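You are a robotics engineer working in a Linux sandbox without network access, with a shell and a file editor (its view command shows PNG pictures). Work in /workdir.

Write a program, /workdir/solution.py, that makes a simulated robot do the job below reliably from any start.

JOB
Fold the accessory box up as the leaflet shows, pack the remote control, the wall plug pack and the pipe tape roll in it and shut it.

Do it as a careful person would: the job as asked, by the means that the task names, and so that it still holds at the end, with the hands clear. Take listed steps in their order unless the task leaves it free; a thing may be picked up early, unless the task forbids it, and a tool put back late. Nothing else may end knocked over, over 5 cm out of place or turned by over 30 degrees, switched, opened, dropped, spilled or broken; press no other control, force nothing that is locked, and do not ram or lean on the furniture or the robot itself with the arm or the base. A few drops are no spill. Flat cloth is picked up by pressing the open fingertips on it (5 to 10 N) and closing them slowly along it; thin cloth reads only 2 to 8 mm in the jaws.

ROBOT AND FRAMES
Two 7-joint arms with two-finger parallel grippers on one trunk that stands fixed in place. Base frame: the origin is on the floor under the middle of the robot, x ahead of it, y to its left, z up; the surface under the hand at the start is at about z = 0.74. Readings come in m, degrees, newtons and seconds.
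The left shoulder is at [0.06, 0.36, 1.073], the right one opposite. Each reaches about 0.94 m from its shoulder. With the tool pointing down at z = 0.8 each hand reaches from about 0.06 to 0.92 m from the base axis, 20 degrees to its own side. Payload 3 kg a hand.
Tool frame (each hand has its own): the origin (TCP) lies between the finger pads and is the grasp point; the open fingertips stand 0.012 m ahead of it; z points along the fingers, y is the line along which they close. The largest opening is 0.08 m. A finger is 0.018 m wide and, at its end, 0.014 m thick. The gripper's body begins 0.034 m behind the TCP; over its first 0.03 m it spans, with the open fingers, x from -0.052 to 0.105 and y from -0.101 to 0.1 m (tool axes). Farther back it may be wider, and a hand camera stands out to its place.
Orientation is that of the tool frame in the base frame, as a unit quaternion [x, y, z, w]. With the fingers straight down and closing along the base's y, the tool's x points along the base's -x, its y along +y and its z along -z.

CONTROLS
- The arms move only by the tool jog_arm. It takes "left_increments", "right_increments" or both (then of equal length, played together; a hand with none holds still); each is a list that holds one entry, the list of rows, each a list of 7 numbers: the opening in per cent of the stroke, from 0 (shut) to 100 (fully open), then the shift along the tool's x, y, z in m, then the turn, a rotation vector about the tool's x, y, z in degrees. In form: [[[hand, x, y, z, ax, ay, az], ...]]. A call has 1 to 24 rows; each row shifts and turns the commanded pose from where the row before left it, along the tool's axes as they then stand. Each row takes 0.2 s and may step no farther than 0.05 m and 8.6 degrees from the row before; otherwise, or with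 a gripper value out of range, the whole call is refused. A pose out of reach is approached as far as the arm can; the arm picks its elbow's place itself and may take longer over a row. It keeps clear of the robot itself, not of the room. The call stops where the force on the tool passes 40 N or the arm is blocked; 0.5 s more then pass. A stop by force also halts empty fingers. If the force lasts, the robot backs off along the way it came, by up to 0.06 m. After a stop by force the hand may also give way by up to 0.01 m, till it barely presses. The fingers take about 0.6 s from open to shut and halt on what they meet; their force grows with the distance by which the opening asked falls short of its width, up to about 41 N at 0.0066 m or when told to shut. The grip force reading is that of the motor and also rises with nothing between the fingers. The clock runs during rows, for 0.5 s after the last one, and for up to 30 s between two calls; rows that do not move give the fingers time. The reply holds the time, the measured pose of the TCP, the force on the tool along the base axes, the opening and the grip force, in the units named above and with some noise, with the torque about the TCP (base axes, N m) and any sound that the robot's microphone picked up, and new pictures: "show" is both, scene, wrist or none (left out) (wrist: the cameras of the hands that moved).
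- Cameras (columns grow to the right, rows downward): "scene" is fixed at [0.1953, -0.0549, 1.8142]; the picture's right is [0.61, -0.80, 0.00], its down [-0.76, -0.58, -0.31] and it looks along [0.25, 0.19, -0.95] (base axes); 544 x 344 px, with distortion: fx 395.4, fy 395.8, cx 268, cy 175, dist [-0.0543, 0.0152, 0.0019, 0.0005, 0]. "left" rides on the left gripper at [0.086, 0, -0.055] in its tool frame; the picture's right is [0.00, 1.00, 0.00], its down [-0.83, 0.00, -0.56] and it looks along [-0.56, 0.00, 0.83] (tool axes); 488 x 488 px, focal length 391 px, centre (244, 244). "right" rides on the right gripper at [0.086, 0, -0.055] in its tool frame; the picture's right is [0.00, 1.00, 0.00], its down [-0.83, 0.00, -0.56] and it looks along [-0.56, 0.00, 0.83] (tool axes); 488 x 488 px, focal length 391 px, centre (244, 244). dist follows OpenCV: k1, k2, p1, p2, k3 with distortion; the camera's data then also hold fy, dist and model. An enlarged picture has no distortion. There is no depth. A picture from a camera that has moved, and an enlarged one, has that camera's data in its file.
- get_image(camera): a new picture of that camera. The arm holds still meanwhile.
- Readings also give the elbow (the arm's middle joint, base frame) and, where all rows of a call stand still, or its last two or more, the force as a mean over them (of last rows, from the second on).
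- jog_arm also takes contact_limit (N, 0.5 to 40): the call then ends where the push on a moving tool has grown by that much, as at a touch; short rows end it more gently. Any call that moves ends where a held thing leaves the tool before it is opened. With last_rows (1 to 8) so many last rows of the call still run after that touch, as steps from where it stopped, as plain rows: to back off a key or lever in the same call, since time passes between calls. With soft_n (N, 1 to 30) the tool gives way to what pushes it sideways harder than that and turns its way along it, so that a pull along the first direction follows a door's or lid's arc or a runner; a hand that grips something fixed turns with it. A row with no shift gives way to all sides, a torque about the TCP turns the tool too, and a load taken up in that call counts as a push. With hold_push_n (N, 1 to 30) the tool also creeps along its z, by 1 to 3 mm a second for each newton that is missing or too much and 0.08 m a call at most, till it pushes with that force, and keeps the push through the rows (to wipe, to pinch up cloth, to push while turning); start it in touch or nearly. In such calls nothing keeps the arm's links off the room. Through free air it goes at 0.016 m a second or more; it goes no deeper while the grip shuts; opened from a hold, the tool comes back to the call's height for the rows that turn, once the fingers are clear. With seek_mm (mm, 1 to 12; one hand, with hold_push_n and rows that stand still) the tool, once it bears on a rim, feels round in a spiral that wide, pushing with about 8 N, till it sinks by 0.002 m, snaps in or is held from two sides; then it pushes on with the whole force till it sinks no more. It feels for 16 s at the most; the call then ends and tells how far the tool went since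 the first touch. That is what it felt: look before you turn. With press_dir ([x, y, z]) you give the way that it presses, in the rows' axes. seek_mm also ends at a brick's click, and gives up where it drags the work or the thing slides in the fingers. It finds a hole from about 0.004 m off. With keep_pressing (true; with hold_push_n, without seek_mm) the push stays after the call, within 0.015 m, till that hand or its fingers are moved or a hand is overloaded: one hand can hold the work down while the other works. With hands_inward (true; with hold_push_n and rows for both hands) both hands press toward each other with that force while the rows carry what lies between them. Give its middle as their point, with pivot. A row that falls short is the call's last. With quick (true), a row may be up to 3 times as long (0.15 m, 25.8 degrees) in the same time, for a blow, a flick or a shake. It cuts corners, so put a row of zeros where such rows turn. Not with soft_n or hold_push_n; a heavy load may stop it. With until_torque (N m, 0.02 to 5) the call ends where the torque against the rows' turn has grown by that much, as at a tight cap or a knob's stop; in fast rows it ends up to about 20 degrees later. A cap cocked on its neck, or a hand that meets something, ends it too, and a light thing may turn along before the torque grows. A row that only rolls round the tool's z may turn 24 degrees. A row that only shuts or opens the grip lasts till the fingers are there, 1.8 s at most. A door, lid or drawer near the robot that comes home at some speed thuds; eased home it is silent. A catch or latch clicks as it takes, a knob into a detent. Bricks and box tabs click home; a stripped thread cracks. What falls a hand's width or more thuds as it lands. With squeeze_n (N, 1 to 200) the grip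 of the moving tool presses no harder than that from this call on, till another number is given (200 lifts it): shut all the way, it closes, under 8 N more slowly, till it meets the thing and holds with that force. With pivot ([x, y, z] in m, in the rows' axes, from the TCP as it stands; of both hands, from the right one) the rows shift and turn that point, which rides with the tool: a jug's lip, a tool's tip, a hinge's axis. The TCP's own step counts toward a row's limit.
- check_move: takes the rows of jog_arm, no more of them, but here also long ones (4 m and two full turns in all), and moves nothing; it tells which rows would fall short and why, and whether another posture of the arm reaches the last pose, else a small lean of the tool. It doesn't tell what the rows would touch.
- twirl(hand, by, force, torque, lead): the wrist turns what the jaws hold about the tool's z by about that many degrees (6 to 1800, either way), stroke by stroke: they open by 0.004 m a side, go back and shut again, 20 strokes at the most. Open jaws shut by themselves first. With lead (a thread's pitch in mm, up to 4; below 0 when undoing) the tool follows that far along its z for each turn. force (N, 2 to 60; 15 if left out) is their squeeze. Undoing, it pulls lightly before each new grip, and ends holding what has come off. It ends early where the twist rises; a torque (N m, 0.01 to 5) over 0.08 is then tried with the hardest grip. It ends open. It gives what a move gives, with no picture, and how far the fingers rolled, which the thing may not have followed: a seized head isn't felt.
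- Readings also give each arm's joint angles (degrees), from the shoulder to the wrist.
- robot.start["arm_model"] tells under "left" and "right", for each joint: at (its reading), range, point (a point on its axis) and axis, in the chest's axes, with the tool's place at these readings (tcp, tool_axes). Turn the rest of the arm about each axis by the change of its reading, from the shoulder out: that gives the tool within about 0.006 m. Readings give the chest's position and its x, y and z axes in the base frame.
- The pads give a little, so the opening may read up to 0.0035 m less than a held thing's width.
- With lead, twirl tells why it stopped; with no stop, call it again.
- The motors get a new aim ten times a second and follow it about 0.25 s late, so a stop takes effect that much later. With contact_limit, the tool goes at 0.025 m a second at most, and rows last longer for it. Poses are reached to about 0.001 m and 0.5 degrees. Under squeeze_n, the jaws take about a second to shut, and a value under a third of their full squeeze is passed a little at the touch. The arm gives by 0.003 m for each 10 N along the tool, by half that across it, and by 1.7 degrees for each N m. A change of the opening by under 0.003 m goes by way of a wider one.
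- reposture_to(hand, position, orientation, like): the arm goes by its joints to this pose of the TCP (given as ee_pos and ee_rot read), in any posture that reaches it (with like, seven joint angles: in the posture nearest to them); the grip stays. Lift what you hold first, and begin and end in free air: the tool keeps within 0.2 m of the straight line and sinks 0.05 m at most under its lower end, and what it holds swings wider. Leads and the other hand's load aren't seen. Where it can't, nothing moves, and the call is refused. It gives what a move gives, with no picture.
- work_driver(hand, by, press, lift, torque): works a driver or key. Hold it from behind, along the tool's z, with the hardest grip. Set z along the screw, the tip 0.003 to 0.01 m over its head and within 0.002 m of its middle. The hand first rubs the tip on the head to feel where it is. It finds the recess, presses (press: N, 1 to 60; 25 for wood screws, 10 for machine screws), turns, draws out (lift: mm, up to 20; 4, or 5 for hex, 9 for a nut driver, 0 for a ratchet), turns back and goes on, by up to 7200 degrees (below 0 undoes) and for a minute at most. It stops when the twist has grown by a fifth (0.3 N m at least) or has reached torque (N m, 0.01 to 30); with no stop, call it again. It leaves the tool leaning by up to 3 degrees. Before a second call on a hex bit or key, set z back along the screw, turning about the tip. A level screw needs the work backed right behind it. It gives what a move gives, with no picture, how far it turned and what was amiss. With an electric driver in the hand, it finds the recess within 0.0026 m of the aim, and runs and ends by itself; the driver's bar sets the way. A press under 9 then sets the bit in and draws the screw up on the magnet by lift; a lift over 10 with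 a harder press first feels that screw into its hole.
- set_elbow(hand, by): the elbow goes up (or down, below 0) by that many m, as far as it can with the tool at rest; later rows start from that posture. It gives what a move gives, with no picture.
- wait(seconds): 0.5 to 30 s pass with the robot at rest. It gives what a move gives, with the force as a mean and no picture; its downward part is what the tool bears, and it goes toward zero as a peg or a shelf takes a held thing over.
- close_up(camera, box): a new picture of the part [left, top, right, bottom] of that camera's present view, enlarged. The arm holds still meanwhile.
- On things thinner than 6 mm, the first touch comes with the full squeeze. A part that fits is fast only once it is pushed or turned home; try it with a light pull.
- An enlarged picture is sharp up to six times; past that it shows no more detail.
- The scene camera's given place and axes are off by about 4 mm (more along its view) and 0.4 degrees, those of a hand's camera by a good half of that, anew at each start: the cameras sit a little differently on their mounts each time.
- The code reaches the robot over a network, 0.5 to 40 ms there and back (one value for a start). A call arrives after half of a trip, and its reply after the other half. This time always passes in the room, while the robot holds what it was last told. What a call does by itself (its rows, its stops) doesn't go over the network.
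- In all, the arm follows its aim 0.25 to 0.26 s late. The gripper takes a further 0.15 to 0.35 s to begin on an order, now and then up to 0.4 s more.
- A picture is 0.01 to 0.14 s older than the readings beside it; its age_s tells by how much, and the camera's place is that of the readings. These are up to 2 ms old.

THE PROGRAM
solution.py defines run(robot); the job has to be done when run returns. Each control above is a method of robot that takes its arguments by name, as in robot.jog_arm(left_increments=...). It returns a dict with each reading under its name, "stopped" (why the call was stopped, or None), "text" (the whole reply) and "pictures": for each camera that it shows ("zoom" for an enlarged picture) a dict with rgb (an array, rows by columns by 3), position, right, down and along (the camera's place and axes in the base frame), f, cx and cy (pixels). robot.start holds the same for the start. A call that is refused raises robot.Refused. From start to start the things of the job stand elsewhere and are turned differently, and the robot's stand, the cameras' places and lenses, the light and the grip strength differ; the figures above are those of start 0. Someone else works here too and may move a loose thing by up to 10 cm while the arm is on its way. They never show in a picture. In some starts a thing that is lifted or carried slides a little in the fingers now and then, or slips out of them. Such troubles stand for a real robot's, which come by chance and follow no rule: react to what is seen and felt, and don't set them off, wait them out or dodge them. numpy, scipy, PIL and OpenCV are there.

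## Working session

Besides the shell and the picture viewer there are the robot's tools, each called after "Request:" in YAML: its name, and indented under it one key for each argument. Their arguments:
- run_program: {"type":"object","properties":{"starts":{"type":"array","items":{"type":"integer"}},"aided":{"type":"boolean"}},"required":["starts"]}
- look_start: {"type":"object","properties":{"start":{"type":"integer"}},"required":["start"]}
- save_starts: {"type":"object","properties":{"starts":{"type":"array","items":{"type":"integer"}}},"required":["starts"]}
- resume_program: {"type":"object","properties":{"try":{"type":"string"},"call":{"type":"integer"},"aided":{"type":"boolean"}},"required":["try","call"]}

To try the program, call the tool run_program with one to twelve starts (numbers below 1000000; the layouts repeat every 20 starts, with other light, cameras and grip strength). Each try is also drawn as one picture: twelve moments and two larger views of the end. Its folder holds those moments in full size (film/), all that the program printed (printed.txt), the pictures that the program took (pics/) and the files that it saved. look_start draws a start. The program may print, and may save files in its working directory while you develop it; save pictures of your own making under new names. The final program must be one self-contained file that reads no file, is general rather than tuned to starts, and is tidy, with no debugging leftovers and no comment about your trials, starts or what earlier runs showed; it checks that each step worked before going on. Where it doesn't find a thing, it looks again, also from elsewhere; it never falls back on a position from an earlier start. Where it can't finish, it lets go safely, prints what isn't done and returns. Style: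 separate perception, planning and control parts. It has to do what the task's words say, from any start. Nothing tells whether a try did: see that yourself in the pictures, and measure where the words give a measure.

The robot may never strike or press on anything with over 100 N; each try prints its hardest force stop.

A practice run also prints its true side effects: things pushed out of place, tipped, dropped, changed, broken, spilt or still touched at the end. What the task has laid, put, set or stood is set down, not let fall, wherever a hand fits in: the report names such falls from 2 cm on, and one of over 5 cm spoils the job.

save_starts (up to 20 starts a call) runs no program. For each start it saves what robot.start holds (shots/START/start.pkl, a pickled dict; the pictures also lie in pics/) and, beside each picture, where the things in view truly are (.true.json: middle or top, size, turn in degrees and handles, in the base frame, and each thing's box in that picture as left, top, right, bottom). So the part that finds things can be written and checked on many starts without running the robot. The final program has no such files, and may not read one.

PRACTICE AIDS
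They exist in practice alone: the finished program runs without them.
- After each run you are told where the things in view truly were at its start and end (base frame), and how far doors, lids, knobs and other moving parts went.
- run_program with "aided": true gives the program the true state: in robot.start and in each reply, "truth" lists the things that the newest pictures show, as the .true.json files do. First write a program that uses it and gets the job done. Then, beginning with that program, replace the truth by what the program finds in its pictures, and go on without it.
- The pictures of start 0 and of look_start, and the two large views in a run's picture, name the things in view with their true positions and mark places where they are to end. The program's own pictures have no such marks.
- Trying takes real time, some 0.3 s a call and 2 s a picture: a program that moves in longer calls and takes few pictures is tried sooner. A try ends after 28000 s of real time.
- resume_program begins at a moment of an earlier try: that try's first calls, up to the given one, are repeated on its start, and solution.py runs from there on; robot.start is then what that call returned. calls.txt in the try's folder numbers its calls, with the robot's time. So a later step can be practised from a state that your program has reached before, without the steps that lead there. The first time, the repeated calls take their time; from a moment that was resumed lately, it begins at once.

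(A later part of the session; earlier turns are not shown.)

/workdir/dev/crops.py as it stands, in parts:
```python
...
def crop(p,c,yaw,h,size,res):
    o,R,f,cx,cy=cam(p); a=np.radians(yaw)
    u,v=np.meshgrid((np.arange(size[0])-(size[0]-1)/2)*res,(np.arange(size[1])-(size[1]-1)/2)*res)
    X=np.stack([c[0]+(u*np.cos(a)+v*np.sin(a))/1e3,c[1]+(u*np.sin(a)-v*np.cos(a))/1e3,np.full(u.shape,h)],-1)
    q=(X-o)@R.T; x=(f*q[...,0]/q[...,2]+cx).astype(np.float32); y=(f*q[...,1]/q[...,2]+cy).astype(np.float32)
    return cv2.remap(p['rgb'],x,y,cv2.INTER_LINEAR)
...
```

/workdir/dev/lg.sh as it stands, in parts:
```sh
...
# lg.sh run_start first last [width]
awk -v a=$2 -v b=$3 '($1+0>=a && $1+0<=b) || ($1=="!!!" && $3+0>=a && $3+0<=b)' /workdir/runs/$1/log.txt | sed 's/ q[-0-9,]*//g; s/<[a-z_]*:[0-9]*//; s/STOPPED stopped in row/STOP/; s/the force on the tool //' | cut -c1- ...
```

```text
truly, at the end (base frame, m): accessory box left wall top middle [0.46, 0.105, 0.805], turned to 80.2 degrees (shut 90.0, open 0.0); accessory box right wall top middle [0.473, -0.095, 0.805], turned to 81.3 degrees (shut 90.0, open 0.0); accessory box left outer wall middle [0.46, 0.108, 0.773], turned to 89.6 degrees (shut 90.0, open 0.0); accessory box left lid wing middle [0.464, 0.094, 0.779], turned to 97.5 degrees (shut 90.0, open 0.0); accessory box left inner wall middle [0.46, 0.101, 0.775], turned to 99.0 degrees (shut 90.0, open 0.0); accessory box right outer wall middle [0.473, -0.099, 0.773], turned to 89.6 degrees (shut 90.0, open 0.0); accessory box right lid wing middle [0.476, -0.085, 0.779], turned to 94.7 degrees (shut 90.0, open 0.0); accessory box right front ear middle [0.435, -0.098, 0.775], turned to 89.9 degrees (shut 90.0, open 0.0); accessory box right inner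 wall middle [0.472, -0.092, 0.775], turned to 98.0 degrees (shut 90.0, open 0.0); accessory box left front ear middle [0.422, 0.102, 0.775], turned to 89.8 degrees (shut 90.0, open 0.0); accessory box lid middle [0.47, 0.005, 0.802], turned to 94.4 degrees (shut 90.0, open 0.0); accessory box back wall middle [0.529, 0.009, 0.773], turned to 87.8 degrees (shut 90.0, open 0.0); accessory box tuck flap middle [0.409, 0.001, 0.772], turned to 84.7 degrees (shut 90.0, open 0.0); accessory box front wall middle [0.401, 0.0, 0.773], turned to 83.6 degrees (shut 90.0, open 0.0); leaflet middle [0.797, -0.036, 0.873], turned -88.0 degrees
truly, parts that move: accessory box left lid wing turns from 90 (shut) to 0 (open) degrees: 0 at the start, -0.4 to 172 on the way, 97.5 at the end; accessory box left back ear turns from 90 (shut) to 0 (open) degrees: 0 at the start, 0 to 159.2 on the way, 89.5 at the end; accessory box lid turns from 90 (shut) to 0 (open) degrees: -0 at the start, -92.1 to 94.4 on the way, 94.4 at the end; accessory box tuck flap turns from 90 (shut) to 0 (open) degrees: -0 at the start, -0.4 to 112.4 on the way, 84.7 at the end; accessory box back wall turns from 90 (shut) to 0 (open) degrees: -0 at the start, -0 to 139.6 on the way, 87.8 at the end; accessory box left outer wall turns from 90 (shut) to 0 (open) degrees: 0 at the start, -0.1 to 90.5 on the way, 89.6 at the end; accessory box left wall top turns from 90 (shut) to 0 (open) degrees: 0 at the start, 0 to 95.2 on the way, 80.2 at the end; accessory box left inner wall turns from 90 (shut) to 0 (open) degrees: 0 at the start, 0 to 110 on the way, 99 at the end
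The box is folded, packed and shut.

start 114: the program ran to its end; ended at 782 s after 374 calls; force stops 0; side effects: none; picture: runs/053_start114/film.png
truly, at the start (base frame, m): accessory box middle [0.451, -0.011, 0.741], turned -89.0 degrees; remote control middle [0.662, 0.21, 0.749], turned -15.0 degrees; accessory box inside top [0.455, -0.011, 0.743], turned -89.0 degrees; wall plug pack middle [0.474, -0.368, 0.751], turned 123.0 degrees; pipe tape roll middle [0.598, -0.326, 0.752], turned 29.0 degrees; accessory box left back ear middle [0.541, 0.117, 0.741], turned to 0.0 degrees (shut 90.0, open 0.0); accessory box left lid wing middle [0.635, 0.106, 0.741], turned to 0.0 degrees (shut 90.0, open 0.0); accessory box left wall top middle [0.449, 0.159, 0.741], turned to 0.0 degrees (shut 90.0, open 0.0); accessory box left inner wall middle [0.449, 0.193, 0.741], turned to 0.0 degrees (shut 90.0, open 0.0); accessory box left outer wall middle [0.449, 0.124, 0.741], turned to 0.0 degrees (shut 90.0, open 0.0); accessory box back wall middle [0.544, -0.01, 0.741], turned to -0.0 degrees (shut 90.0, open 0.0); accessory box lid middle [0.635, -0.009, 0.741], turned to -0.0 degrees (shut 90.0, open 0.0); accessory box left front ear middle [0.358, 0.115, 0.741], turned to -0.0 degrees (shut 90.0, open 0.0); accessory box tuck flap middle [0.723, -0.009, 0.741], turned to -0.0 degrees (shut 90.0, open 0.0); accessory box right inner wall middle [0.452, -0.215, 0.741], turned to 0.0 degrees (shut 90.0, open 0.0); accessory box right wall top middle [0.452, -0.181, 0.741], turned to 0.0 degrees (shut 90.0, open 0.0)
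truly, at the end (base frame, m): accessory box left wall top middle [0.456, 0.103, 0.805], turned to 81.9 degrees (shut 90.0, open 0.0); accessory box right wall top middle [0.474, -0.096, 0.805], turned to 81.6 degrees (shut 90.0, open 0.0); accessory box left outer wall middle [0.456, 0.107, 0.773], turned to 89.6 degrees (shut 90.0, open 0.0); accessory box left lid wing middle [0.462, 0.092, 0.779], turned to 97.5 degrees (shut 90.0, open 0.0); accessory box left inner wall middle [0.456, 0.1, 0.774], turned to 97.4 degrees (shut 90.0, open 0.0); accessory box right outer wall middle [0.474, -0.1, 0.773], turned to 89.6 degrees (shut 90.0, open 0.0); accessory box right front ear middle [0.437, -0.1, 0.775], turned to 89.7 degrees (shut 90.0, open 0.0); accessory box right lid wing middle [0.478, -0.085, 0.779], turned to 97.8 degrees (shut 90.0, open 0.0); accessory box right inner wall middle [0.474, -0.093, 0.774], turned to 97.7 degrees (shut 90.0, open 0.0); accessory box left front ear middle [0.419, 0.1, 0.775], turned to 89.7 degrees (shut 90.0, open 0.0); accessory box lid middle [0.47, 0.004, 0.802], turned to 95.0 degrees (shut 90.0, open 0.0); accessory box back wall middle [0.528, 0.009, 0.773], turned to 87.2 degrees (shut 90.0, open 0.0); accessory box tuck flap middle [0.408, -0.002, 0.772], turned to 84.0 degrees (shut 90.0, open 0.0); accessory box front wall middle [0.4, -0.002, 0.773], turned to 83.7 degrees (shut 90.0, open 0.0)
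truly, parts that move: accessory box left back ear turns from 90 (shut) to 0 (open) degrees: 0 at the start, 0 to 157.9 on the way, 89.5 at the end; accessory box left lid wing turns from 90 (shut) to 0 (open) degrees: 0 at the start, 0 to 172 on the way, 97.5 at the end; accessory box left wall top turns from 90 (shut) to 0 (open) degrees: 0 at the start, 0 to 98.4 on the way, 81.9 at the end; accessory box left inner wall turns from 90 (shut) to 0 (open) degrees: 0 at the start, 0 to 105.1 on the way, 97.4 at the end; accessory box left outer wall turns from 90 (shut) to 0 (open) degrees: 0 at the start, 0 to 90.5 on the way, 89.6 at the end; accessory box back wall turns from 90 (shut) to 0 (open) degrees: -0 at the start, -0 to 139.6 on the way, 87.2 at the end; accessory box lid turns from 90 (shut) to 0 (open) degrees: -0 at the start, -90.8 to 95 on the way, 95 at the end; accessory box left front ear turns from 90 (shut) to 0 (open) degrees: -0 at the start, -0 to 162.6 on the way, 89.7 at the end
The box is folded, packed and shut.

start 115: the program ran to its end; ended at 683 s after 319 calls; force stops 0; side effects: none; picture: runs/053_start115/film.png
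truly, at the start (base frame, m): accessory box middle [0.419, -0.085, 0.741], turned -82.0 degrees; remote control middle [0.452, 0.399, 0.749], turned 161.0 degrees; accessory box inside top [0.423, -0.084, 0.743], turned -82.0 degrees; wall plug pack middle [0.516, -0.469, 0.751], turned -43.0 degrees; pipe tape roll middle [0.592, -0.316, 0.752], turned -72.0 degrees; accessory box right inner wall middle [0.448, -0.287, 0.741], turned to 0.0 degrees (shut 90.0, open 0.0); accessory box right wall top middle [0.443, -0.253, 0.741], turned to 0.0 degrees (shut 90.0, open 0.0); leaflet middle [0.85, 0.003, 0.873], turned -90.0 degrees; accessory box right back ear middle [0.528, -0.198, 0.741], turned to 0.0 degrees (shut 90.0, open 0.0); accessory box left lid wing middle [0.586, 0.056, 0.741], turned to 0.0 degrees (shut 90.0, open 0.0); accessory box right outer wall middle [0.438, -0.218, 0.741], turned to 0.0 degrees (shut 90.0, open 0.0); accessory box right lid wing middle [0.619, -0.172, 0.741], turned to 0.0 degrees (shut 90.0, open 0.0); accessory box tuck flap middle [0.688, -0.046, 0.741], turned to -0.0 degrees (shut 90.0, open 0.0); accessory box left back ear middle [0.491, 0.055, 0.741], turned to 0.0 degrees (shut 90.0, open 0.0); accessory box right front ear middle [0.346, -0.224, 0.741], turned to -0.0 degrees (shut 90.0, open 0.0); accessory box lid middle [0.601, -0.058, 0.741], turned to -0.0 degrees (shut 90.0, open 0.0)
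truly, at the end (base frame, m): accessory box left wall top middle [0.456, 0.103, 0.805], turned to 80.5 degrees (shut 90.0, open 0.0); accessory box right wall top middle [0.473, -0.096, 0.805], turned to 82.6 degrees (shut 90.0, open 0.0); accessory box left outer wall middle [0.456, 0.107, 0.773], turned to 89.6 degrees (shut 90.0, open 0.0); accessory box left lid wing middle [0.462, 0.093, 0.779], turned to 97.5 degrees (shut 90.0, open 0.0); accessory box left inner wall middle [0.457, 0.1, 0.775], turned to 98.8 degrees (shut 90.0, open 0.0); accessory box right outer wall middle [0.473, -0.1, 0.773], turned to 89.6 degrees (shut 90.0, open 0.0); accessory box right lid wing middle [0.477, -0.086, 0.779], turned to 95.2 degrees (shut 90.0, open 0.0); accessory box right front ear middle [0.435, -0.099, 0.775], turned to 89.8 degrees (shut 90.0, open 0.0); accessory box right inner wall middle [0.473, -0.093, 0.774], turned to 96.7 degrees (shut 90.0, open 0.0); accessory box left front ear middle [0.419, 0.1, 0.775], turned to 89.6 degrees (shut 90.0, open 0.0); accessory box lid middle [0.469, 0.004, 0.802], turned to 95.2 degrees (shut 90.0, open 0.0); accessory box back wall middle [0.528, 0.009, 0.773], turned to 86.9 degrees (shut 90.0, open 0.0); accessory box tuck flap middle [0.408, -0.001, 0.772], turned to 83.7 degrees (shut 90.0, open 0.0); accessory box front wall middle [0.4, -0.002, 0.773], turned to 83.7 degrees (shut 90.0, open 0.0)
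truly, parts that move: accessory box right inner wall turns from 90 (shut) to 0 (open) degrees: 0 at the start, 0 to 103.2 on the way, 96.7 at the end; accessory box right wall top turns from 90 (shut) to 0 (open) degrees: 0 at the start, 0 to 82.6 on the way, 82.6 at the end; accessory box right back ear turns from 90 (shut) to 0 (open) degrees: 0 at the start, -3.7 to 160.2 on the way, 89.5 at the end; accessory box left lid wing turns from 90 (shut) to 0 (open) degrees: 0 at the start, -0.9 to 172 on the way, 97.5 at the end; accessory box right outer wall turns from 90 (shut) to 0 (open) degrees: 0 at the start, -2.7 to 90.5 on the way, 89.6 at the end; accessory box right lid wing turns from 90 (shut) to 0 (open) degrees: 0 at the start, 0 to 172 on the way, 95.2 at the end; accessory box tuck flap turns from 90 (shut) to 0 (open) degrees: -0 at the start, -0.9 to 110.6 on the way, 83.7 at the end; accessory box left back ear turns from 90 (shut) to 0 (open) degrees: 0 at the start, 0 to 159.5 on the way, 89.5 at the end
The box is folded, packed and shut.

start 117: the program ran to its end; ended at 750 s after 370 calls; force stops 0; side effects: none; picture: runs/053_start117/film.png
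truly, at the start (base frame, m): accessory box middle [0.43, -0.092, 0.741], turned -74.0 degrees; remote control middle [0.34, 0.291, 0.749], turned 178.0 degrees; accessory box inside top [0.433, -0.091, 0.743], turned -74.0 degrees; wall plug pack middle [0.362, -0.438, 0.751], turned 10.0 degrees; pipe tape roll middle [0.412, -0.34, 0.752], turned 91.0 degrees; accessory box right inner wall middle [0.486, -0.288, 0.741], turned to 0.0 degrees (shut 90.0, open 0.0); accessory box right wall top middle [0.477, -0.255, 0.741], turned to 0.0 degrees (shut 90.0, open 0.0); accessory box right outer wall middle [0.467, -0.222, 0.741], turned to 0.0 degrees (shut 90.0, open 0.0); accessory box right front ear middle [0.377, -0.24, 0.741], turned to -0.0 degrees (shut 90.0, open 0.0); accessory box left back ear middle [0.482, 0.056, 0.741], turned to 0.0 degrees (shut 90.0, open 0.0); accessory box left outer wall middle [0.392, 0.037, 0.741], turned to 0.0 degrees (shut 90.0, open 0.0); accessory box back wall middle [0.519, -0.066, 0.741], turned to -0.0 degrees (shut 90.0, open 0.0); accessory box left lid wing middle [0.576, 0.07, 0.741], turned to 0.0 degrees (shut 90.0, open 0.0); accessory box left wall top middle [0.383, 0.071, 0.741], turned to 0.0 degrees (shut 90.0, open 0.0); accessory box right back ear middle [0.553, -0.189, 0.741], turned to 0.0 degrees (shut 90.0, open 0.0); accessory box left inner wall middle [0.373, 0.104, 0.741], turned to 0.0 degrees (shut 90.0, open 0.0)
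truly, at the end (base frame, m): accessory box left wall top middle [0.459, 0.103, 0.805], turned to 78.6 degrees (shut 90.0, open 0.0); accessory box right wall top middle [0.475, -0.097, 0.805], turned to 80.2 degrees (shut 90.0, open 0.0); accessory box left outer wall middle [0.459, 0.106, 0.773], turned to 89.6 degrees (shut 90.0, open 0.0); accessory box left lid wing middle [0.465, 0.092, 0.779], turned to 97.4 degrees (shut 90.0, open 0.0); accessory box left inner wall middle [0.459, 0.099, 0.775], turned to 100.6 degrees (shut 90.0, open 0.0); accessory box right outer wall middle [0.475, -0.1, 0.773], turned to 89.6 degrees (shut 90.0, open 0.0); accessory box right lid wing middle [0.479, -0.086, 0.779], turned to 96.3 degrees (shut 90.0, open 0.0); accessory box right front ear middle [0.437, -0.099, 0.775], turned to 89.8 degrees (shut 90.0, open 0.0); accessory box right inner wall middle [0.475, -0.093, 0.775], turned to 99.1 degrees (shut 90.0, open 0.0); accessory box left front ear middle [0.422, 0.1, 0.775], turned to 89.6 degrees (shut 90.0, open 0.0); accessory box lid middle [0.472, 0.004, 0.802], turned to 95.2 degrees (shut 90.0, open 0.0); accessory box back wall middle [0.53, 0.008, 0.773], turned to 87.0 degrees (shut 90.0, open 0.0); accessory box tuck flap middle [0.41, -0.001, 0.772], turned to 83.8 degrees (shut 90.0, open 0.0); accessory box front wall middle [0.402, -0.002, 0.773], turned to 83.6 degrees (shut 90.0, open 0.0)
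truly, parts that move: accessory box right inner wall turns from 90 (shut) to 0 (open) degrees: 0 at the start, 0 to 110.3 on the way, 99.1 at the end; accessory box right wall top turns from 90 (shut) to 0 (open) degrees: 0 at the start, 0 to 80.2 on the way, 80.2 at the end; accessory box right outer wall turns from 90 (shut) to 0 (open) degrees: 0 at the start, -3.2 to 90.5 on the way, 89.6 at the end; accessory box right front ear turns from 90 (shut) to 0 (open) degrees: -0 at the start, -0 to 162.5 on the way, 89.8 at the end; accessory box left back ear turns from 90 (shut) to 0 (open) degrees: 0 at the start, 0 to 159.3 on the way, 89.5 at the end; accessory box left outer wall turns from 90 (shut) to 0 (open) degrees: 0 at the start, -0.1 to 90.5 on the way, 89.6 at the end; accessory box back wall turns from 90 (shut) to 0 (open) degrees: -0 at the start, -0.1 to 139.9 on the way, 87 at the end; accessory box left lid wing turns from 90 (shut) to 0 (open) degrees: 0 at the start, -1.5 to 172 on the way, 97.4 at the end
The box is folded, packed and shut.

start 118: the program ran to its end; ended at 749 s after 374 calls; force stops 0; side effects: none; picture: runs/053_start118/film.png
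truly, at the start (base frame, m): accessory box middle [0.469, -0.015, 0.741], turned -98.0 degrees; remote control middle [0.497, 0.345, 0.749], turned 107.0 degrees; accessory box inside top [0.473, -0.016, 0.743], turned -98.0 degrees; wall plug pack middle [0.572, -0.291, 0.751], turned -22.0 degrees; pipe tape roll middle [0.721, -0.224, 0.752], turned -123.0 degrees; accessory box right lid wing middle [0.636, -0.155, 0.741], turned to 0.0 degrees (shut 90.0, open 0.0); accessory box right back ear middle [0.542, -0.154, 0.741], turned to 0.0 degrees (shut 90.0, open 0.0); accessory box right inner wall middle [0.441, -0.217, 0.741], turned to 0.0 degrees (shut 90.0, open 0.0); accessory box right wall top middle [0.445, -0.183, 0.741], turned to 0.0 degrees (shut 90.0, open 0.0); accessory box right outer wall middle [0.45, -0.149, 0.741], turned to 0.0 degrees (shut 90.0, open 0.0); accessory box left inner wall middle [0.497, 0.187, 0.741], turned to 0.0 degrees (shut 90.0, open 0.0); accessory box left wall top middle [0.492, 0.153, 0.741], turned to 0.0 degrees (shut 90.0, open 0.0); accessory box left outer wall middle [0.487, 0.119, 0.741], turned to 0.0 degrees (shut 90.0, open 0.0); accessory box lid middle [0.651, -0.04, 0.741], turned to -0.0 degrees (shut 90.0, open 0.0); accessory box back wall middle [0.561, -0.028, 0.741], turned to -0.0 degrees (shut 90.0, open 0.0); accessory box left back ear middle [0.577, 0.098, 0.741], turned to 0.0 degrees (shut 90.0, open 0.0)
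truly, at the end (base frame, m): accessory box left wall top middle [0.461, 0.104, 0.805], turned to 80.3 degrees (shut 90.0, open 0.0); accessory box right wall top middle [0.477, -0.096, 0.805], turned to 78.7 degrees (shut 90.0, open 0.0); accessory box left outer wall middle [0.461, 0.108, 0.773], turned to 89.6 degrees (shut 90.0, open 0.0); accessory box left lid wing middle [0.467, 0.094, 0.779], turned to 96.8 degrees (shut 90.0, open 0.0); accessory box left inner wall middle [0.461, 0.1, 0.775], turned to 98.9 degrees (shut 90.0, open 0.0); accessory box right outer wall middle [0.477, -0.099, 0.773], turned to 89.6 degrees (shut 90.0, open 0.0); accessory box right lid wing middle [0.48, -0.085, 0.779], turned to 94.0 degrees (shut 90.0, open 0.0); accessory box right front ear middle [0.439, -0.098, 0.775], turned to 89.8 degrees (shut 90.0, open 0.0); accessory box right inner wall middle [0.476, -0.092, 0.775], turned to 100.6 degrees (shut 90.0, open 0.0); accessory box left front ear middle [0.424, 0.101, 0.775], turned to 89.9 degrees (shut 90.0, open 0.0); accessory box lid middle [0.474, 0.005, 0.802], turned to 95.0 degrees (shut 90.0, open 0.0); accessory box back wall middle [0.532, 0.009, 0.773], turned to 87.2 degrees (shut 90.0, open 0.0); accessory box tuck flap middle [0.412, 0.0, 0.772], turned to 84.0 degrees (shut 90.0, open 0.0); accessory box front wall middle [0.404, -0.001, 0.773], turned to 83.5 degrees (shut 90.0, open 0.0)
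truly, parts that move: accessory box right lid wing turns from 90 (shut) to 0 (open) degrees: 0 at the start, -0.9 to 172 on the way, 94 at the end; accessory box right back ear turns from 90 (shut) to 0 (open) degrees: 0 at the start, 0 to 159.6 on the way, 89.5 at the end; accessory box right inner wall turns from 90 (shut) to 0 (open) degrees: 0 at the start, 0 to 115.4 on the way, 100.6 at the end; accessory box right wall top turns from 90 (shut) to 0 (open) degrees: 0 at the start, 0 to 80.3 on the way, 78.7 at the end; accessory box right outer wall turns from 90 (shut) to 0 (open) degrees: 0 at the start, -0.1 to 90.6 on the way, 89.6 at the end; accessory box left inner wall turns from 90 (shut) to 0 (open) degrees: 0 at the start, 0 to 105 on the way, 98.9 at the end; accessory box left wall top turns from 90 (shut) to 0 (open) degrees: 0 at the start, 0 to 80.3 on the way, 80.3 at the end; accessory box left outer wall turns from 90 (shut) to 0 (open) degrees: 0 at the start, -3.2 to 90.5 on the way, 89.6 at the end
The box is folded, packed and shut.

start 139: the program ran to its end; ended at 723 s after 344 calls; force stops 0; side effects: none; picture: runs/053_start139/film.png
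truly, at the start (base frame, m): accessory box middle [0.36, -0.066, 0.741], turned -62.0 degrees; remote control middle [0.48, 0.384, 0.749], turned 45.0 degrees; accessory box inside top [0.363, -0.064, 0.743], turned -62.0 degrees; wall plug pack middle [0.348, -0.383, 0.751], turned 142.0 degrees; pipe tape roll middle [0.681, -0.311, 0.752], turned 24.0 degrees; leaflet middle [0.784, -0.01, 0.873], turned -92.0 degrees; accessory box tuck flap middle [0.601, 0.061, 0.741], turned to -0.0 degrees (shut 90.0, open 0.0); accessory box lid middle [0.523, 0.02, 0.741], turned to -0.0 degrees (shut 90.0, open 0.0); accessory box left lid wing middle [0.471, 0.123, 0.741], turned to 0.0 degrees (shut 90.0, open 0.0); accessory box right lid wing middle [0.578, -0.082, 0.741], turned to 0.0 degrees (shut 90.0, open 0.0); accessory box right inner wall middle [0.455, -0.247, 0.741], turned to 0.0 degrees (shut 90.0, open 0.0); accessory box right wall top middle [0.439, -0.216, 0.741], turned to 0.0 degrees (shut 90.0, open 0.0); accessory box back wall middle [0.442, -0.023, 0.741], turned to -0.0 degrees (shut 90.0, open 0.0); accessory box left back ear middle [0.382, 0.09, 0.741], turned to 0.0 degrees (shut 90.0, open 0.0); accessory box right outer wall middle [0.423, -0.185, 0.741], turned to 0.0 degrees (shut 90.0, open 0.0); accessory box right back ear middle [0.5, -0.136, 0.741], turned to 0.0 degrees (shut 90.0, open 0.0)
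truly, at the end (base frame, m): accessory box left wall top middle [0.436, 0.105, 0.805], turned to 81.0 degrees (shut 90.0, open 0.0); accessory box right wall top middle [0.457, -0.094, 0.805], turned to 80.2 degrees (shut 90.0, open 0.0); accessory box left lid wing middle [0.441, 0.095, 0.779], turned to 94.4 degrees (shut 90.0, open 0.0); accessory box left outer wall middle [0.436, 0.108, 0.773], turned to 89.6 degrees (shut 90.0, open 0.0); accessory box left inner wall middle [0.436, 0.101, 0.775], turned to 98.3 degrees (shut 90.0, open 0.0); accessory box right outer wall middle [0.458, -0.098, 0.773], turned to 89.6 degrees (shut 90.0, open 0.0); accessory box right lid wing middle [0.46, -0.083, 0.779], turned to 97.4 degrees (shut 90.0, open 0.0); accessory box right front ear middle [0.42, -0.098, 0.775], turned to 89.7 degrees (shut 90.0, open 0.0); accessory box right inner wall middle [0.457, -0.091, 0.775], turned to 99.1 degrees (shut 90.0, open 0.0); accessory box left front ear middle [0.399, 0.101, 0.775], turned to 89.8 degrees (shut 90.0, open 0.0); accessory box lid middle [0.451, 0.006, 0.802], turned to 94.6 degrees (shut 90.0, open 0.0); accessory box back wall middle [0.509, 0.012, 0.773], turned to 87.6 degrees (shut 90.0, open 0.0); accessory box tuck flap middle [0.39, -0.001, 0.772], turned to 84.4 degrees (shut 90.0, open 0.0); accessory box front wall middle [0.382, -0.002, 0.773], turned to 83.7 degrees (shut 90.0, open 0.0)
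truly, parts that move: accessory box tuck flap turns from 90 (shut) to 0 (open) degrees: -0 at the start, -0.8 to 110.9 on the way, 84.4 at the end; accessory box lid turns from 90 (shut) to 0 (open) degrees: -0 at the start, -90.9 to 94.7 on the way, 94.6 at the end; accessory box left lid wing turns from 90 (shut) to 0 (open) degrees: 0 at the start, 0 to 172 on the way, 94.4 at the end; accessory box right lid wing turns from 90 (shut) to 0 (open) degrees: 0 at the start, -0.3 to 172 on the way, 97.4 at the end; accessory box right inner wall turns from 90 (shut) to 0 (open) degrees: 0 at the start, 0 to 110 on the way, 99.1 at the end; accessory box right wall top turns from 90 (shut) to 0 (open) degrees: 0 at the start, 0 to 98.4 on the way, 80.2 at the end; accessory box back wall turns from 90 (shut) to 0 (open) degrees: -0 at the start, -0.1 to 139.7 on the way, 87.6 at the end; accessory box left back ear turns from 90 (shut) to 0 (open) degrees: 0 at the start, -4.9 to 158.7 on the way, 89.5 at the end
The box is folded, packed and shut.

start 140: the program ran to its end; ended at 973 s after 455 calls; force stops 2, the hardest at 40 N; side effects: none; picture: runs/053_start140/film.png
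truly, at the start (base frame, m): accessory box middle [0.394, 0.073, 0.741], turned -88.0 degrees; remote control middle [0.367, 0.462, 0.749], turned 127.0 degrees; accessory box inside top [0.398, 0.074, 0.743], turned -88.0 degrees; wall plug pack middle [0.417, -0.291, 0.751], turned 64.0 degrees; pipe tape roll middle [0.547, -0.165, 0.752], turned 112.0 degrees; accessory box right back ear middle [0.49, -0.05, 0.741], turned to 0.0 degrees (shut 90.0, open 0.0); accessory box right lid wing middle [0.584, -0.034, 0.741], turned to 0.0 degrees (shut 90.0, open 0.0); accessory box right inner wall middle [0.402, -0.131, 0.741], turned to 0.0 degrees (shut 90.0, open 0.0); accessory box right wall top middle [0.4, -0.096, 0.741], turned to 0.0 degrees (shut 90.0, open 0.0); accessory box right outer wall middle [0.399, -0.061, 0.741], turned to 0.0 degrees (shut 90.0, open 0.0); accessory box left lid wing middle [0.574, 0.196, 0.741], turned to 0.0 degrees (shut 90.0, open 0.0); accessory box lid middle [0.578, 0.081, 0.741], turned to -0.0 degrees (shut 90.0, open 0.0); accessory box back wall middle [0.487, 0.077, 0.741], turned to -0.0 degrees (shut 90.0, open 0.0); accessory box right front ear middle [0.307, -0.058, 0.741], turned to -0.0 degrees (shut 90.0, open 0.0); accessory box left back ear middle [0.48, 0.204, 0.741], turned to 0.0 degrees (shut 90.0, open 0.0); accessory box tuck flap middle [0.666, 0.085, 0.741], turned to -0.0 degrees (shut 90.0, open 0.0)
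truly, at the end (base frame, m): accessory box left wall top middle [0.458, 0.104, 0.805], turned to 80.5 degrees (shut 90.0, open 0.0); accessory box right wall top middle [0.473, -0.096, 0.805], turned to 80.6 degrees (shut 90.0, open 0.0); accessory box left outer wall middle [0.458, 0.108, 0.773], turned to 89.6 degrees (shut 90.0, open 0.0); accessory box left lid wing middle [0.463, 0.094, 0.779], turned to 97.0 degrees (shut 90.0, open 0.0); accessory box left inner wall middle [0.459, 0.1, 0.775], turned to 98.8 degrees (shut 90.0, open 0.0); accessory box right outer wall middle [0.473, -0.099, 0.773], turned to 89.6 degrees (shut 90.0, open 0.0); accessory box right lid wing middle [0.476, -0.084, 0.779], turned to 96.6 degrees (shut 90.0, open 0.0); accessory box right front ear middle [0.435, -0.098, 0.775], turned to 89.8 degrees (shut 90.0, open 0.0); accessory box right inner wall middle [0.472, -0.092, 0.775], turned to 98.6 degrees (shut 90.0, open 0.0); accessory box left front ear middle [0.421, 0.101, 0.775], turned to 89.8 degrees (shut 90.0, open 0.0); accessory box lid middle [0.47, 0.005, 0.802], turned to 94.5 degrees (shut 90.0, open 0.0); accessory box back wall middle [0.528, 0.009, 0.773], turned to 87.7 degrees (shut 90.0, open 0.0); accessory box tuck flap middle [0.409, 0.0, 0.772], turned to 84.5 degrees (shut 90.0, open 0.0); accessory box front wall middle [0.401, 0.0, 0.773], turned to 83.6 degrees (shut 90.0, open 0.0)
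truly, parts that move: accessory box right back ear turns from 90 (shut) to 0 (open) degrees: 0 at the start, -4.5 to 158.6 on the way, 89.5 at the end; accessory box right lid wing turns from 90 (shut) to 0 (open) degrees: 0 at the start, 0 to 172 on the way, 96.6 at the end; accessory box right inner wall turns from 90 (shut) to 0 (open) degrees: 0 at the start, 0 to 109.7 on the way, 98.6 at the end; accessory box right wall top turns from 90 (shut) to 0 (open) degrees: 0 at the start, 0 to 80.6 on the way, 80.6 at the end; accessory box right outer wall turns from 90 (shut) to 0 (open) degrees: 0 at the start, -2.4 to 90.5 on the way, 89.6 at the end; accessory box left lid wing turns from 90 (shut) to 0 (open) degrees: 0 at the start, -0.3 to 172 on the way, 97 at the end; accessory box lid turns from 90 (shut) to 0 (open) degrees: -0 at the start, -91.6 to 94.6 on the way, 94.5 at the end; accessory box back wall turns from 90 (shut) to 0 (open) degrees: -0 at the start, -0 to 139.6 on the way, 87.7 at the end
The box is folded, packed and shut.
```

```bash
cd /workdir; cp solution.py dev/sol_053_final.py; ls runs/053_start121 runs/053_start121/film; head -c 600 runs/053_start121/calls.txt; echo; for s in 121 122 123 125 126 127 114 115 117 118 139 140; do echo "== $s"; grep -n -i "passed its\|left the tool\|blocked" runs/053_start$s/calls.txt | cut -c1-200; done
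```

```text
runs/053_start121:
calls.txt
film
film.png
pics
printed.txt
solution.py

runs/053_start121/film:
00_0s.png
01_77s.png
02_169s.png
03_239s.png
04_389s.png
05_541s.png
06_666s.png
07_739s.png
08_816s.png
09_849s.png
10_878s.png
11_952s.png
1 1.9 s reposture_to
2 3.4 s reposture_to
3 4.2 s jog_arm
4 5.1 s jog_arm
5 8.0 s reposture_to
6 10.8 s reposture_to
7 11.8 s jog_arm
8 37.4 s reposture_to
9 40.9 s reposture_to
10 43.4 s jog_arm
11 44.4 s wait
12 46.1 s jog_arm
13 47.8 s jog_arm
14 50.2 s jog_arm
15 51.2 s jog_arm
16 52.1 s jog_arm
17 55.0 s jog_arm
18 55.9 s jog_arm
19 57.8 s jog_arm
20 59.4 s jog_arm
21 61.5 s jog_arm
22 63.0 s jog_arm
23 64.4 s jog_arm
24 66.5 s jog_arm
25 68.4 s jog_arm
26 69.4 s jog_arm
27 73.0 s jog_arm
28 76.7 s jog_arm
29 77.4 s jog_arm
30 81.8 s jog_arm
31 85.3 s reposture_to
32 86.8 s jog_arm
33 90.
== 121
== 122
== 123
== 125
== 126
== 127
== 114
== 115
== 117
== 118
== 139
== 140
```

```bash
cd /workdir; ls runs/053_start121/pics | tail -24; grep -h "passed its limit" runs/04[6-8]*/log.txt runs/052*/log.txt | grep -v '!!!' | sed 's/ q[-0-9,]*//g' | cut -c1-200
```

```text
452_left.json
452_left.png
452_right.json
452_right.png
452_scene.json
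452_scene.png
455_left.json
455_left.png
455_right.json
455_right.png
455_scene.json
455_scene.png
472_left.json
472_left.png
472_right.json
472_right.png
472_scene.json
472_scene.png
490_left.json
490_left.png
490_right.json
490_right.png
490_scene.json
490_scene.png
 31  73.8 pry_front_wall:19<raise_front_wall:15  | l [45.1,-28.9,8.5] F[0,2,4] o0.0 | r [-128.7,-32.0,17.8] F[0,0,0] o0.0 STOPPED stopped in row 4 (left hand): the force on the tool passed its limit a
174 386.5 squeeze_side_wall:3<press_tabs_home:4  | l [-60.7,70.7,27.0] F[1,-5,3] o2.6 | r [0.3,-99.2,30.3] F[-2,2,8] o9.1 STOPPED stopped in row 6 (left hand): the force on the tool passed its limit a
104 219.4 swing_base_over:19<fold_back_wall:3  | l [-17.8,69.7,153.2] F[1,0,0] o2.9 | r [170.2,-328.6,209.4] F[1,-1,0] o0.1 STOPPED stopped in row 23 (left hand): the force on the tool passed its limi
613 1222.0 lower_over_wall:4<grip_upright_wall:3 box[1,0,1]y0 ptr[-31,-22,38]y106t1 rc[37,12,12]y180 wpp[-29,-3,14]y-90t180 | r [-61.1,-48.2,49.3] F[-1,0,2] o36.2 STOPPED stopped in row 4 (right hand)
624 1240.6 lower_over_wall:4<grip_upright_wall:3 box[0,0,1]y1 ptr[-29,-21,37]y106 wpp[-29,-4,14]y-90t180 | r [-58.4,-46.0,49.3] F[-1,-1,4] o38.9 STOPPED stopped in row 4 (right hand): the force on the
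635 1259.8 lower_over_wall:4<grip_upright_wall:3 ptr[-27,-21,38]y106t1 | l [129.4,230.3,331.7] F[1,0,0] o80.0 | r [-58.1,-47.8,48.7] F[1,-1,4] o35.7 STOPPED stopped in row 4 (right hand): the force on
646 1279.2 lower_over_wall:4<grip_upright_wall:3 box[1,0,1]y-0 ptr[-24,-18,38]y107t2 rc[37,12,12]y180 wpp[-28,-2,14]y-90t180 | r [-58.5,-48.5,48.6] F[0,0,3] o38.7 STOPPED stopped in row 4 (right hand)
657 1299.5 lower_over_wall:4<grip_upright_wall:3 ptr[-22,-16,37]y109 wpp[-29,-3,14]y-90t180 | r [-61.0,-47.9,49.1] F[-1,-1,3] o38.7 STOPPED stopped in row 4 (right hand): the force on the tool passed 
668 1318.7 lower_over_wall:4<grip_upright_wall:3 box[1,1,1]y0 ptr[-20,-14,38]y109t1 rc[38,12,12]y180 wpp[-28,-2,14]y-90t180 | r [-58.5,-46.4,48.5] F[0,0,3] o38.2 STOPPED stopped in row 4 (right hand):
402 842.6 lower_over_wall:4<grip_upright_wall:3 liw=92 lwt=88 rc[-27,34,42]y0t27 | l [-58.8,45.3,64.6] F[1,-1,3] o36.1 STOPPED stopped in row 4 (left hand): the force on the tool passed its limit at 4
410 856.8 lower_over_wall:4<grip_upright_wall:3 box[1,-1,1]y0 liw=98 lwt=81 rc[-31,32,42]y0t27 | l [-61.4,48.0,66.1] F[0,-1,1] o36.1 STOPPED stopped in row 3 (left hand): the force on the tool passed 
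 30  75.8 pry_front_wall:12<raise_front_wall:13  | l [-128.6,29.4,0.8] F[0,0,0] o0.2 | r [49.7,29.6,8.4] F[0,1,2] o0.0 STOPPED stopped in row 3 (right hand): the force on the tool passed its limit at 
 62 165.9 pry_front_wall:19<raise_front_wall:13  | l [-132.0,29.8,0.9] F[0,-1,0] o0.0 | r [46.2,29.8,8.8] F[1,0,1] o5.9 STOPPED stopped in row 2 (right hand): the force on the tool passed its limit at
```

```bash
cd /workdir; for s in 121 122 123 125 126 127 114 115 117 118 139 140; do echo "== $s: pictures at (call:time)"; python - <<EOF
import re,glob
L=[l.split() for l in open('runs/053_start$s/calls.txt')]
t=[float(l[1]) for l in L]
# long computing pauses mark surveys
print('surveys end at', [(i+1,round(t[i])) for i in range(1,len(t)) if t[i]-t[i-1]>15], 'set_elbow', [(int(l[0]),round(float(l[1]))) for l in L if l[3]=='set_elbow'][::2], 'after:', len(L)-[int(l[0]) for l in L if l[3]=='set_elbow'][-1])
EOF
done; python - <<'EOF'
import glob
from PIL import Image, ImageDraw
import numpy as np
tiles=[]
for s in (121,122,123,125,126,127,114,115,117,118,139,140):
    fs=sorted(glob.glob(f'/workdir/runs/053_start{s}/pics/*_left.png'))
    row=[]
    for f in (fs[-3],fs[-1]):
        im=Image.open(f).convert('RGB').crop((110,150,410,420)).resize((240,216)); ImageDraw.Draw(im).text((3,3),f'{s} {f[-12:-9]}',fill=(255,0,0)); row.append(np.array(im))
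    tiles.append(np.hstack(row))
Image.fromarray(np.vstack([np.hstack(tiles[i:i+3]) for i in range(0,12,3)])).save('/workdir/pics/m.png')
EOF
```

```text
== 121: pictures at (call:time)
surveys end at [(8, 37), (43, 135)] set_elbow [(153, 327)] after: 303
== 122: pictures at (call:time)
surveys end at [(8, 36)] set_elbow [(81, 170)] after: 269
== 123: pictures at (call:time)
surveys end at [(8, 37)] set_elbow [(72, 159)] after: 292
== 125: pictures at (call:time)
surveys end at [(8, 35), (49, 138)] set_elbow [(105, 249)] after: 289
== 126: pictures at (call:time)
surveys end at [(8, 37)] set_elbow [(68, 153)] after: 252
== 127: pictures at (call:time)
surveys end at [(8, 35), (70, 173)] set_elbow [(127, 287)] after: 275
== 114: pictures at (call:time)
surveys end at [(8, 34)] set_elbow [(99, 215)] after: 274
== 115: pictures at (call:time)
surveys end at [(8, 37)] set_elbow [(68, 155)] after: 250
== 117: pictures at (call:time)
surveys end at [(8, 35)] set_elbow [(98, 197)] after: 271
== 118: pictures at (call:time)
surveys end at [(8, 36)] set_elbow [(99, 194)] after: 274
== 139: pictures at (call:time)
surveys end at [(8, 38)] set_elbow [(69, 158)] after: 274
== 140: pictures at (call:time)
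surveys end at [(8, 33), (70, 170), (100, 254)] set_elbow [(160, 371)] after: 294
```

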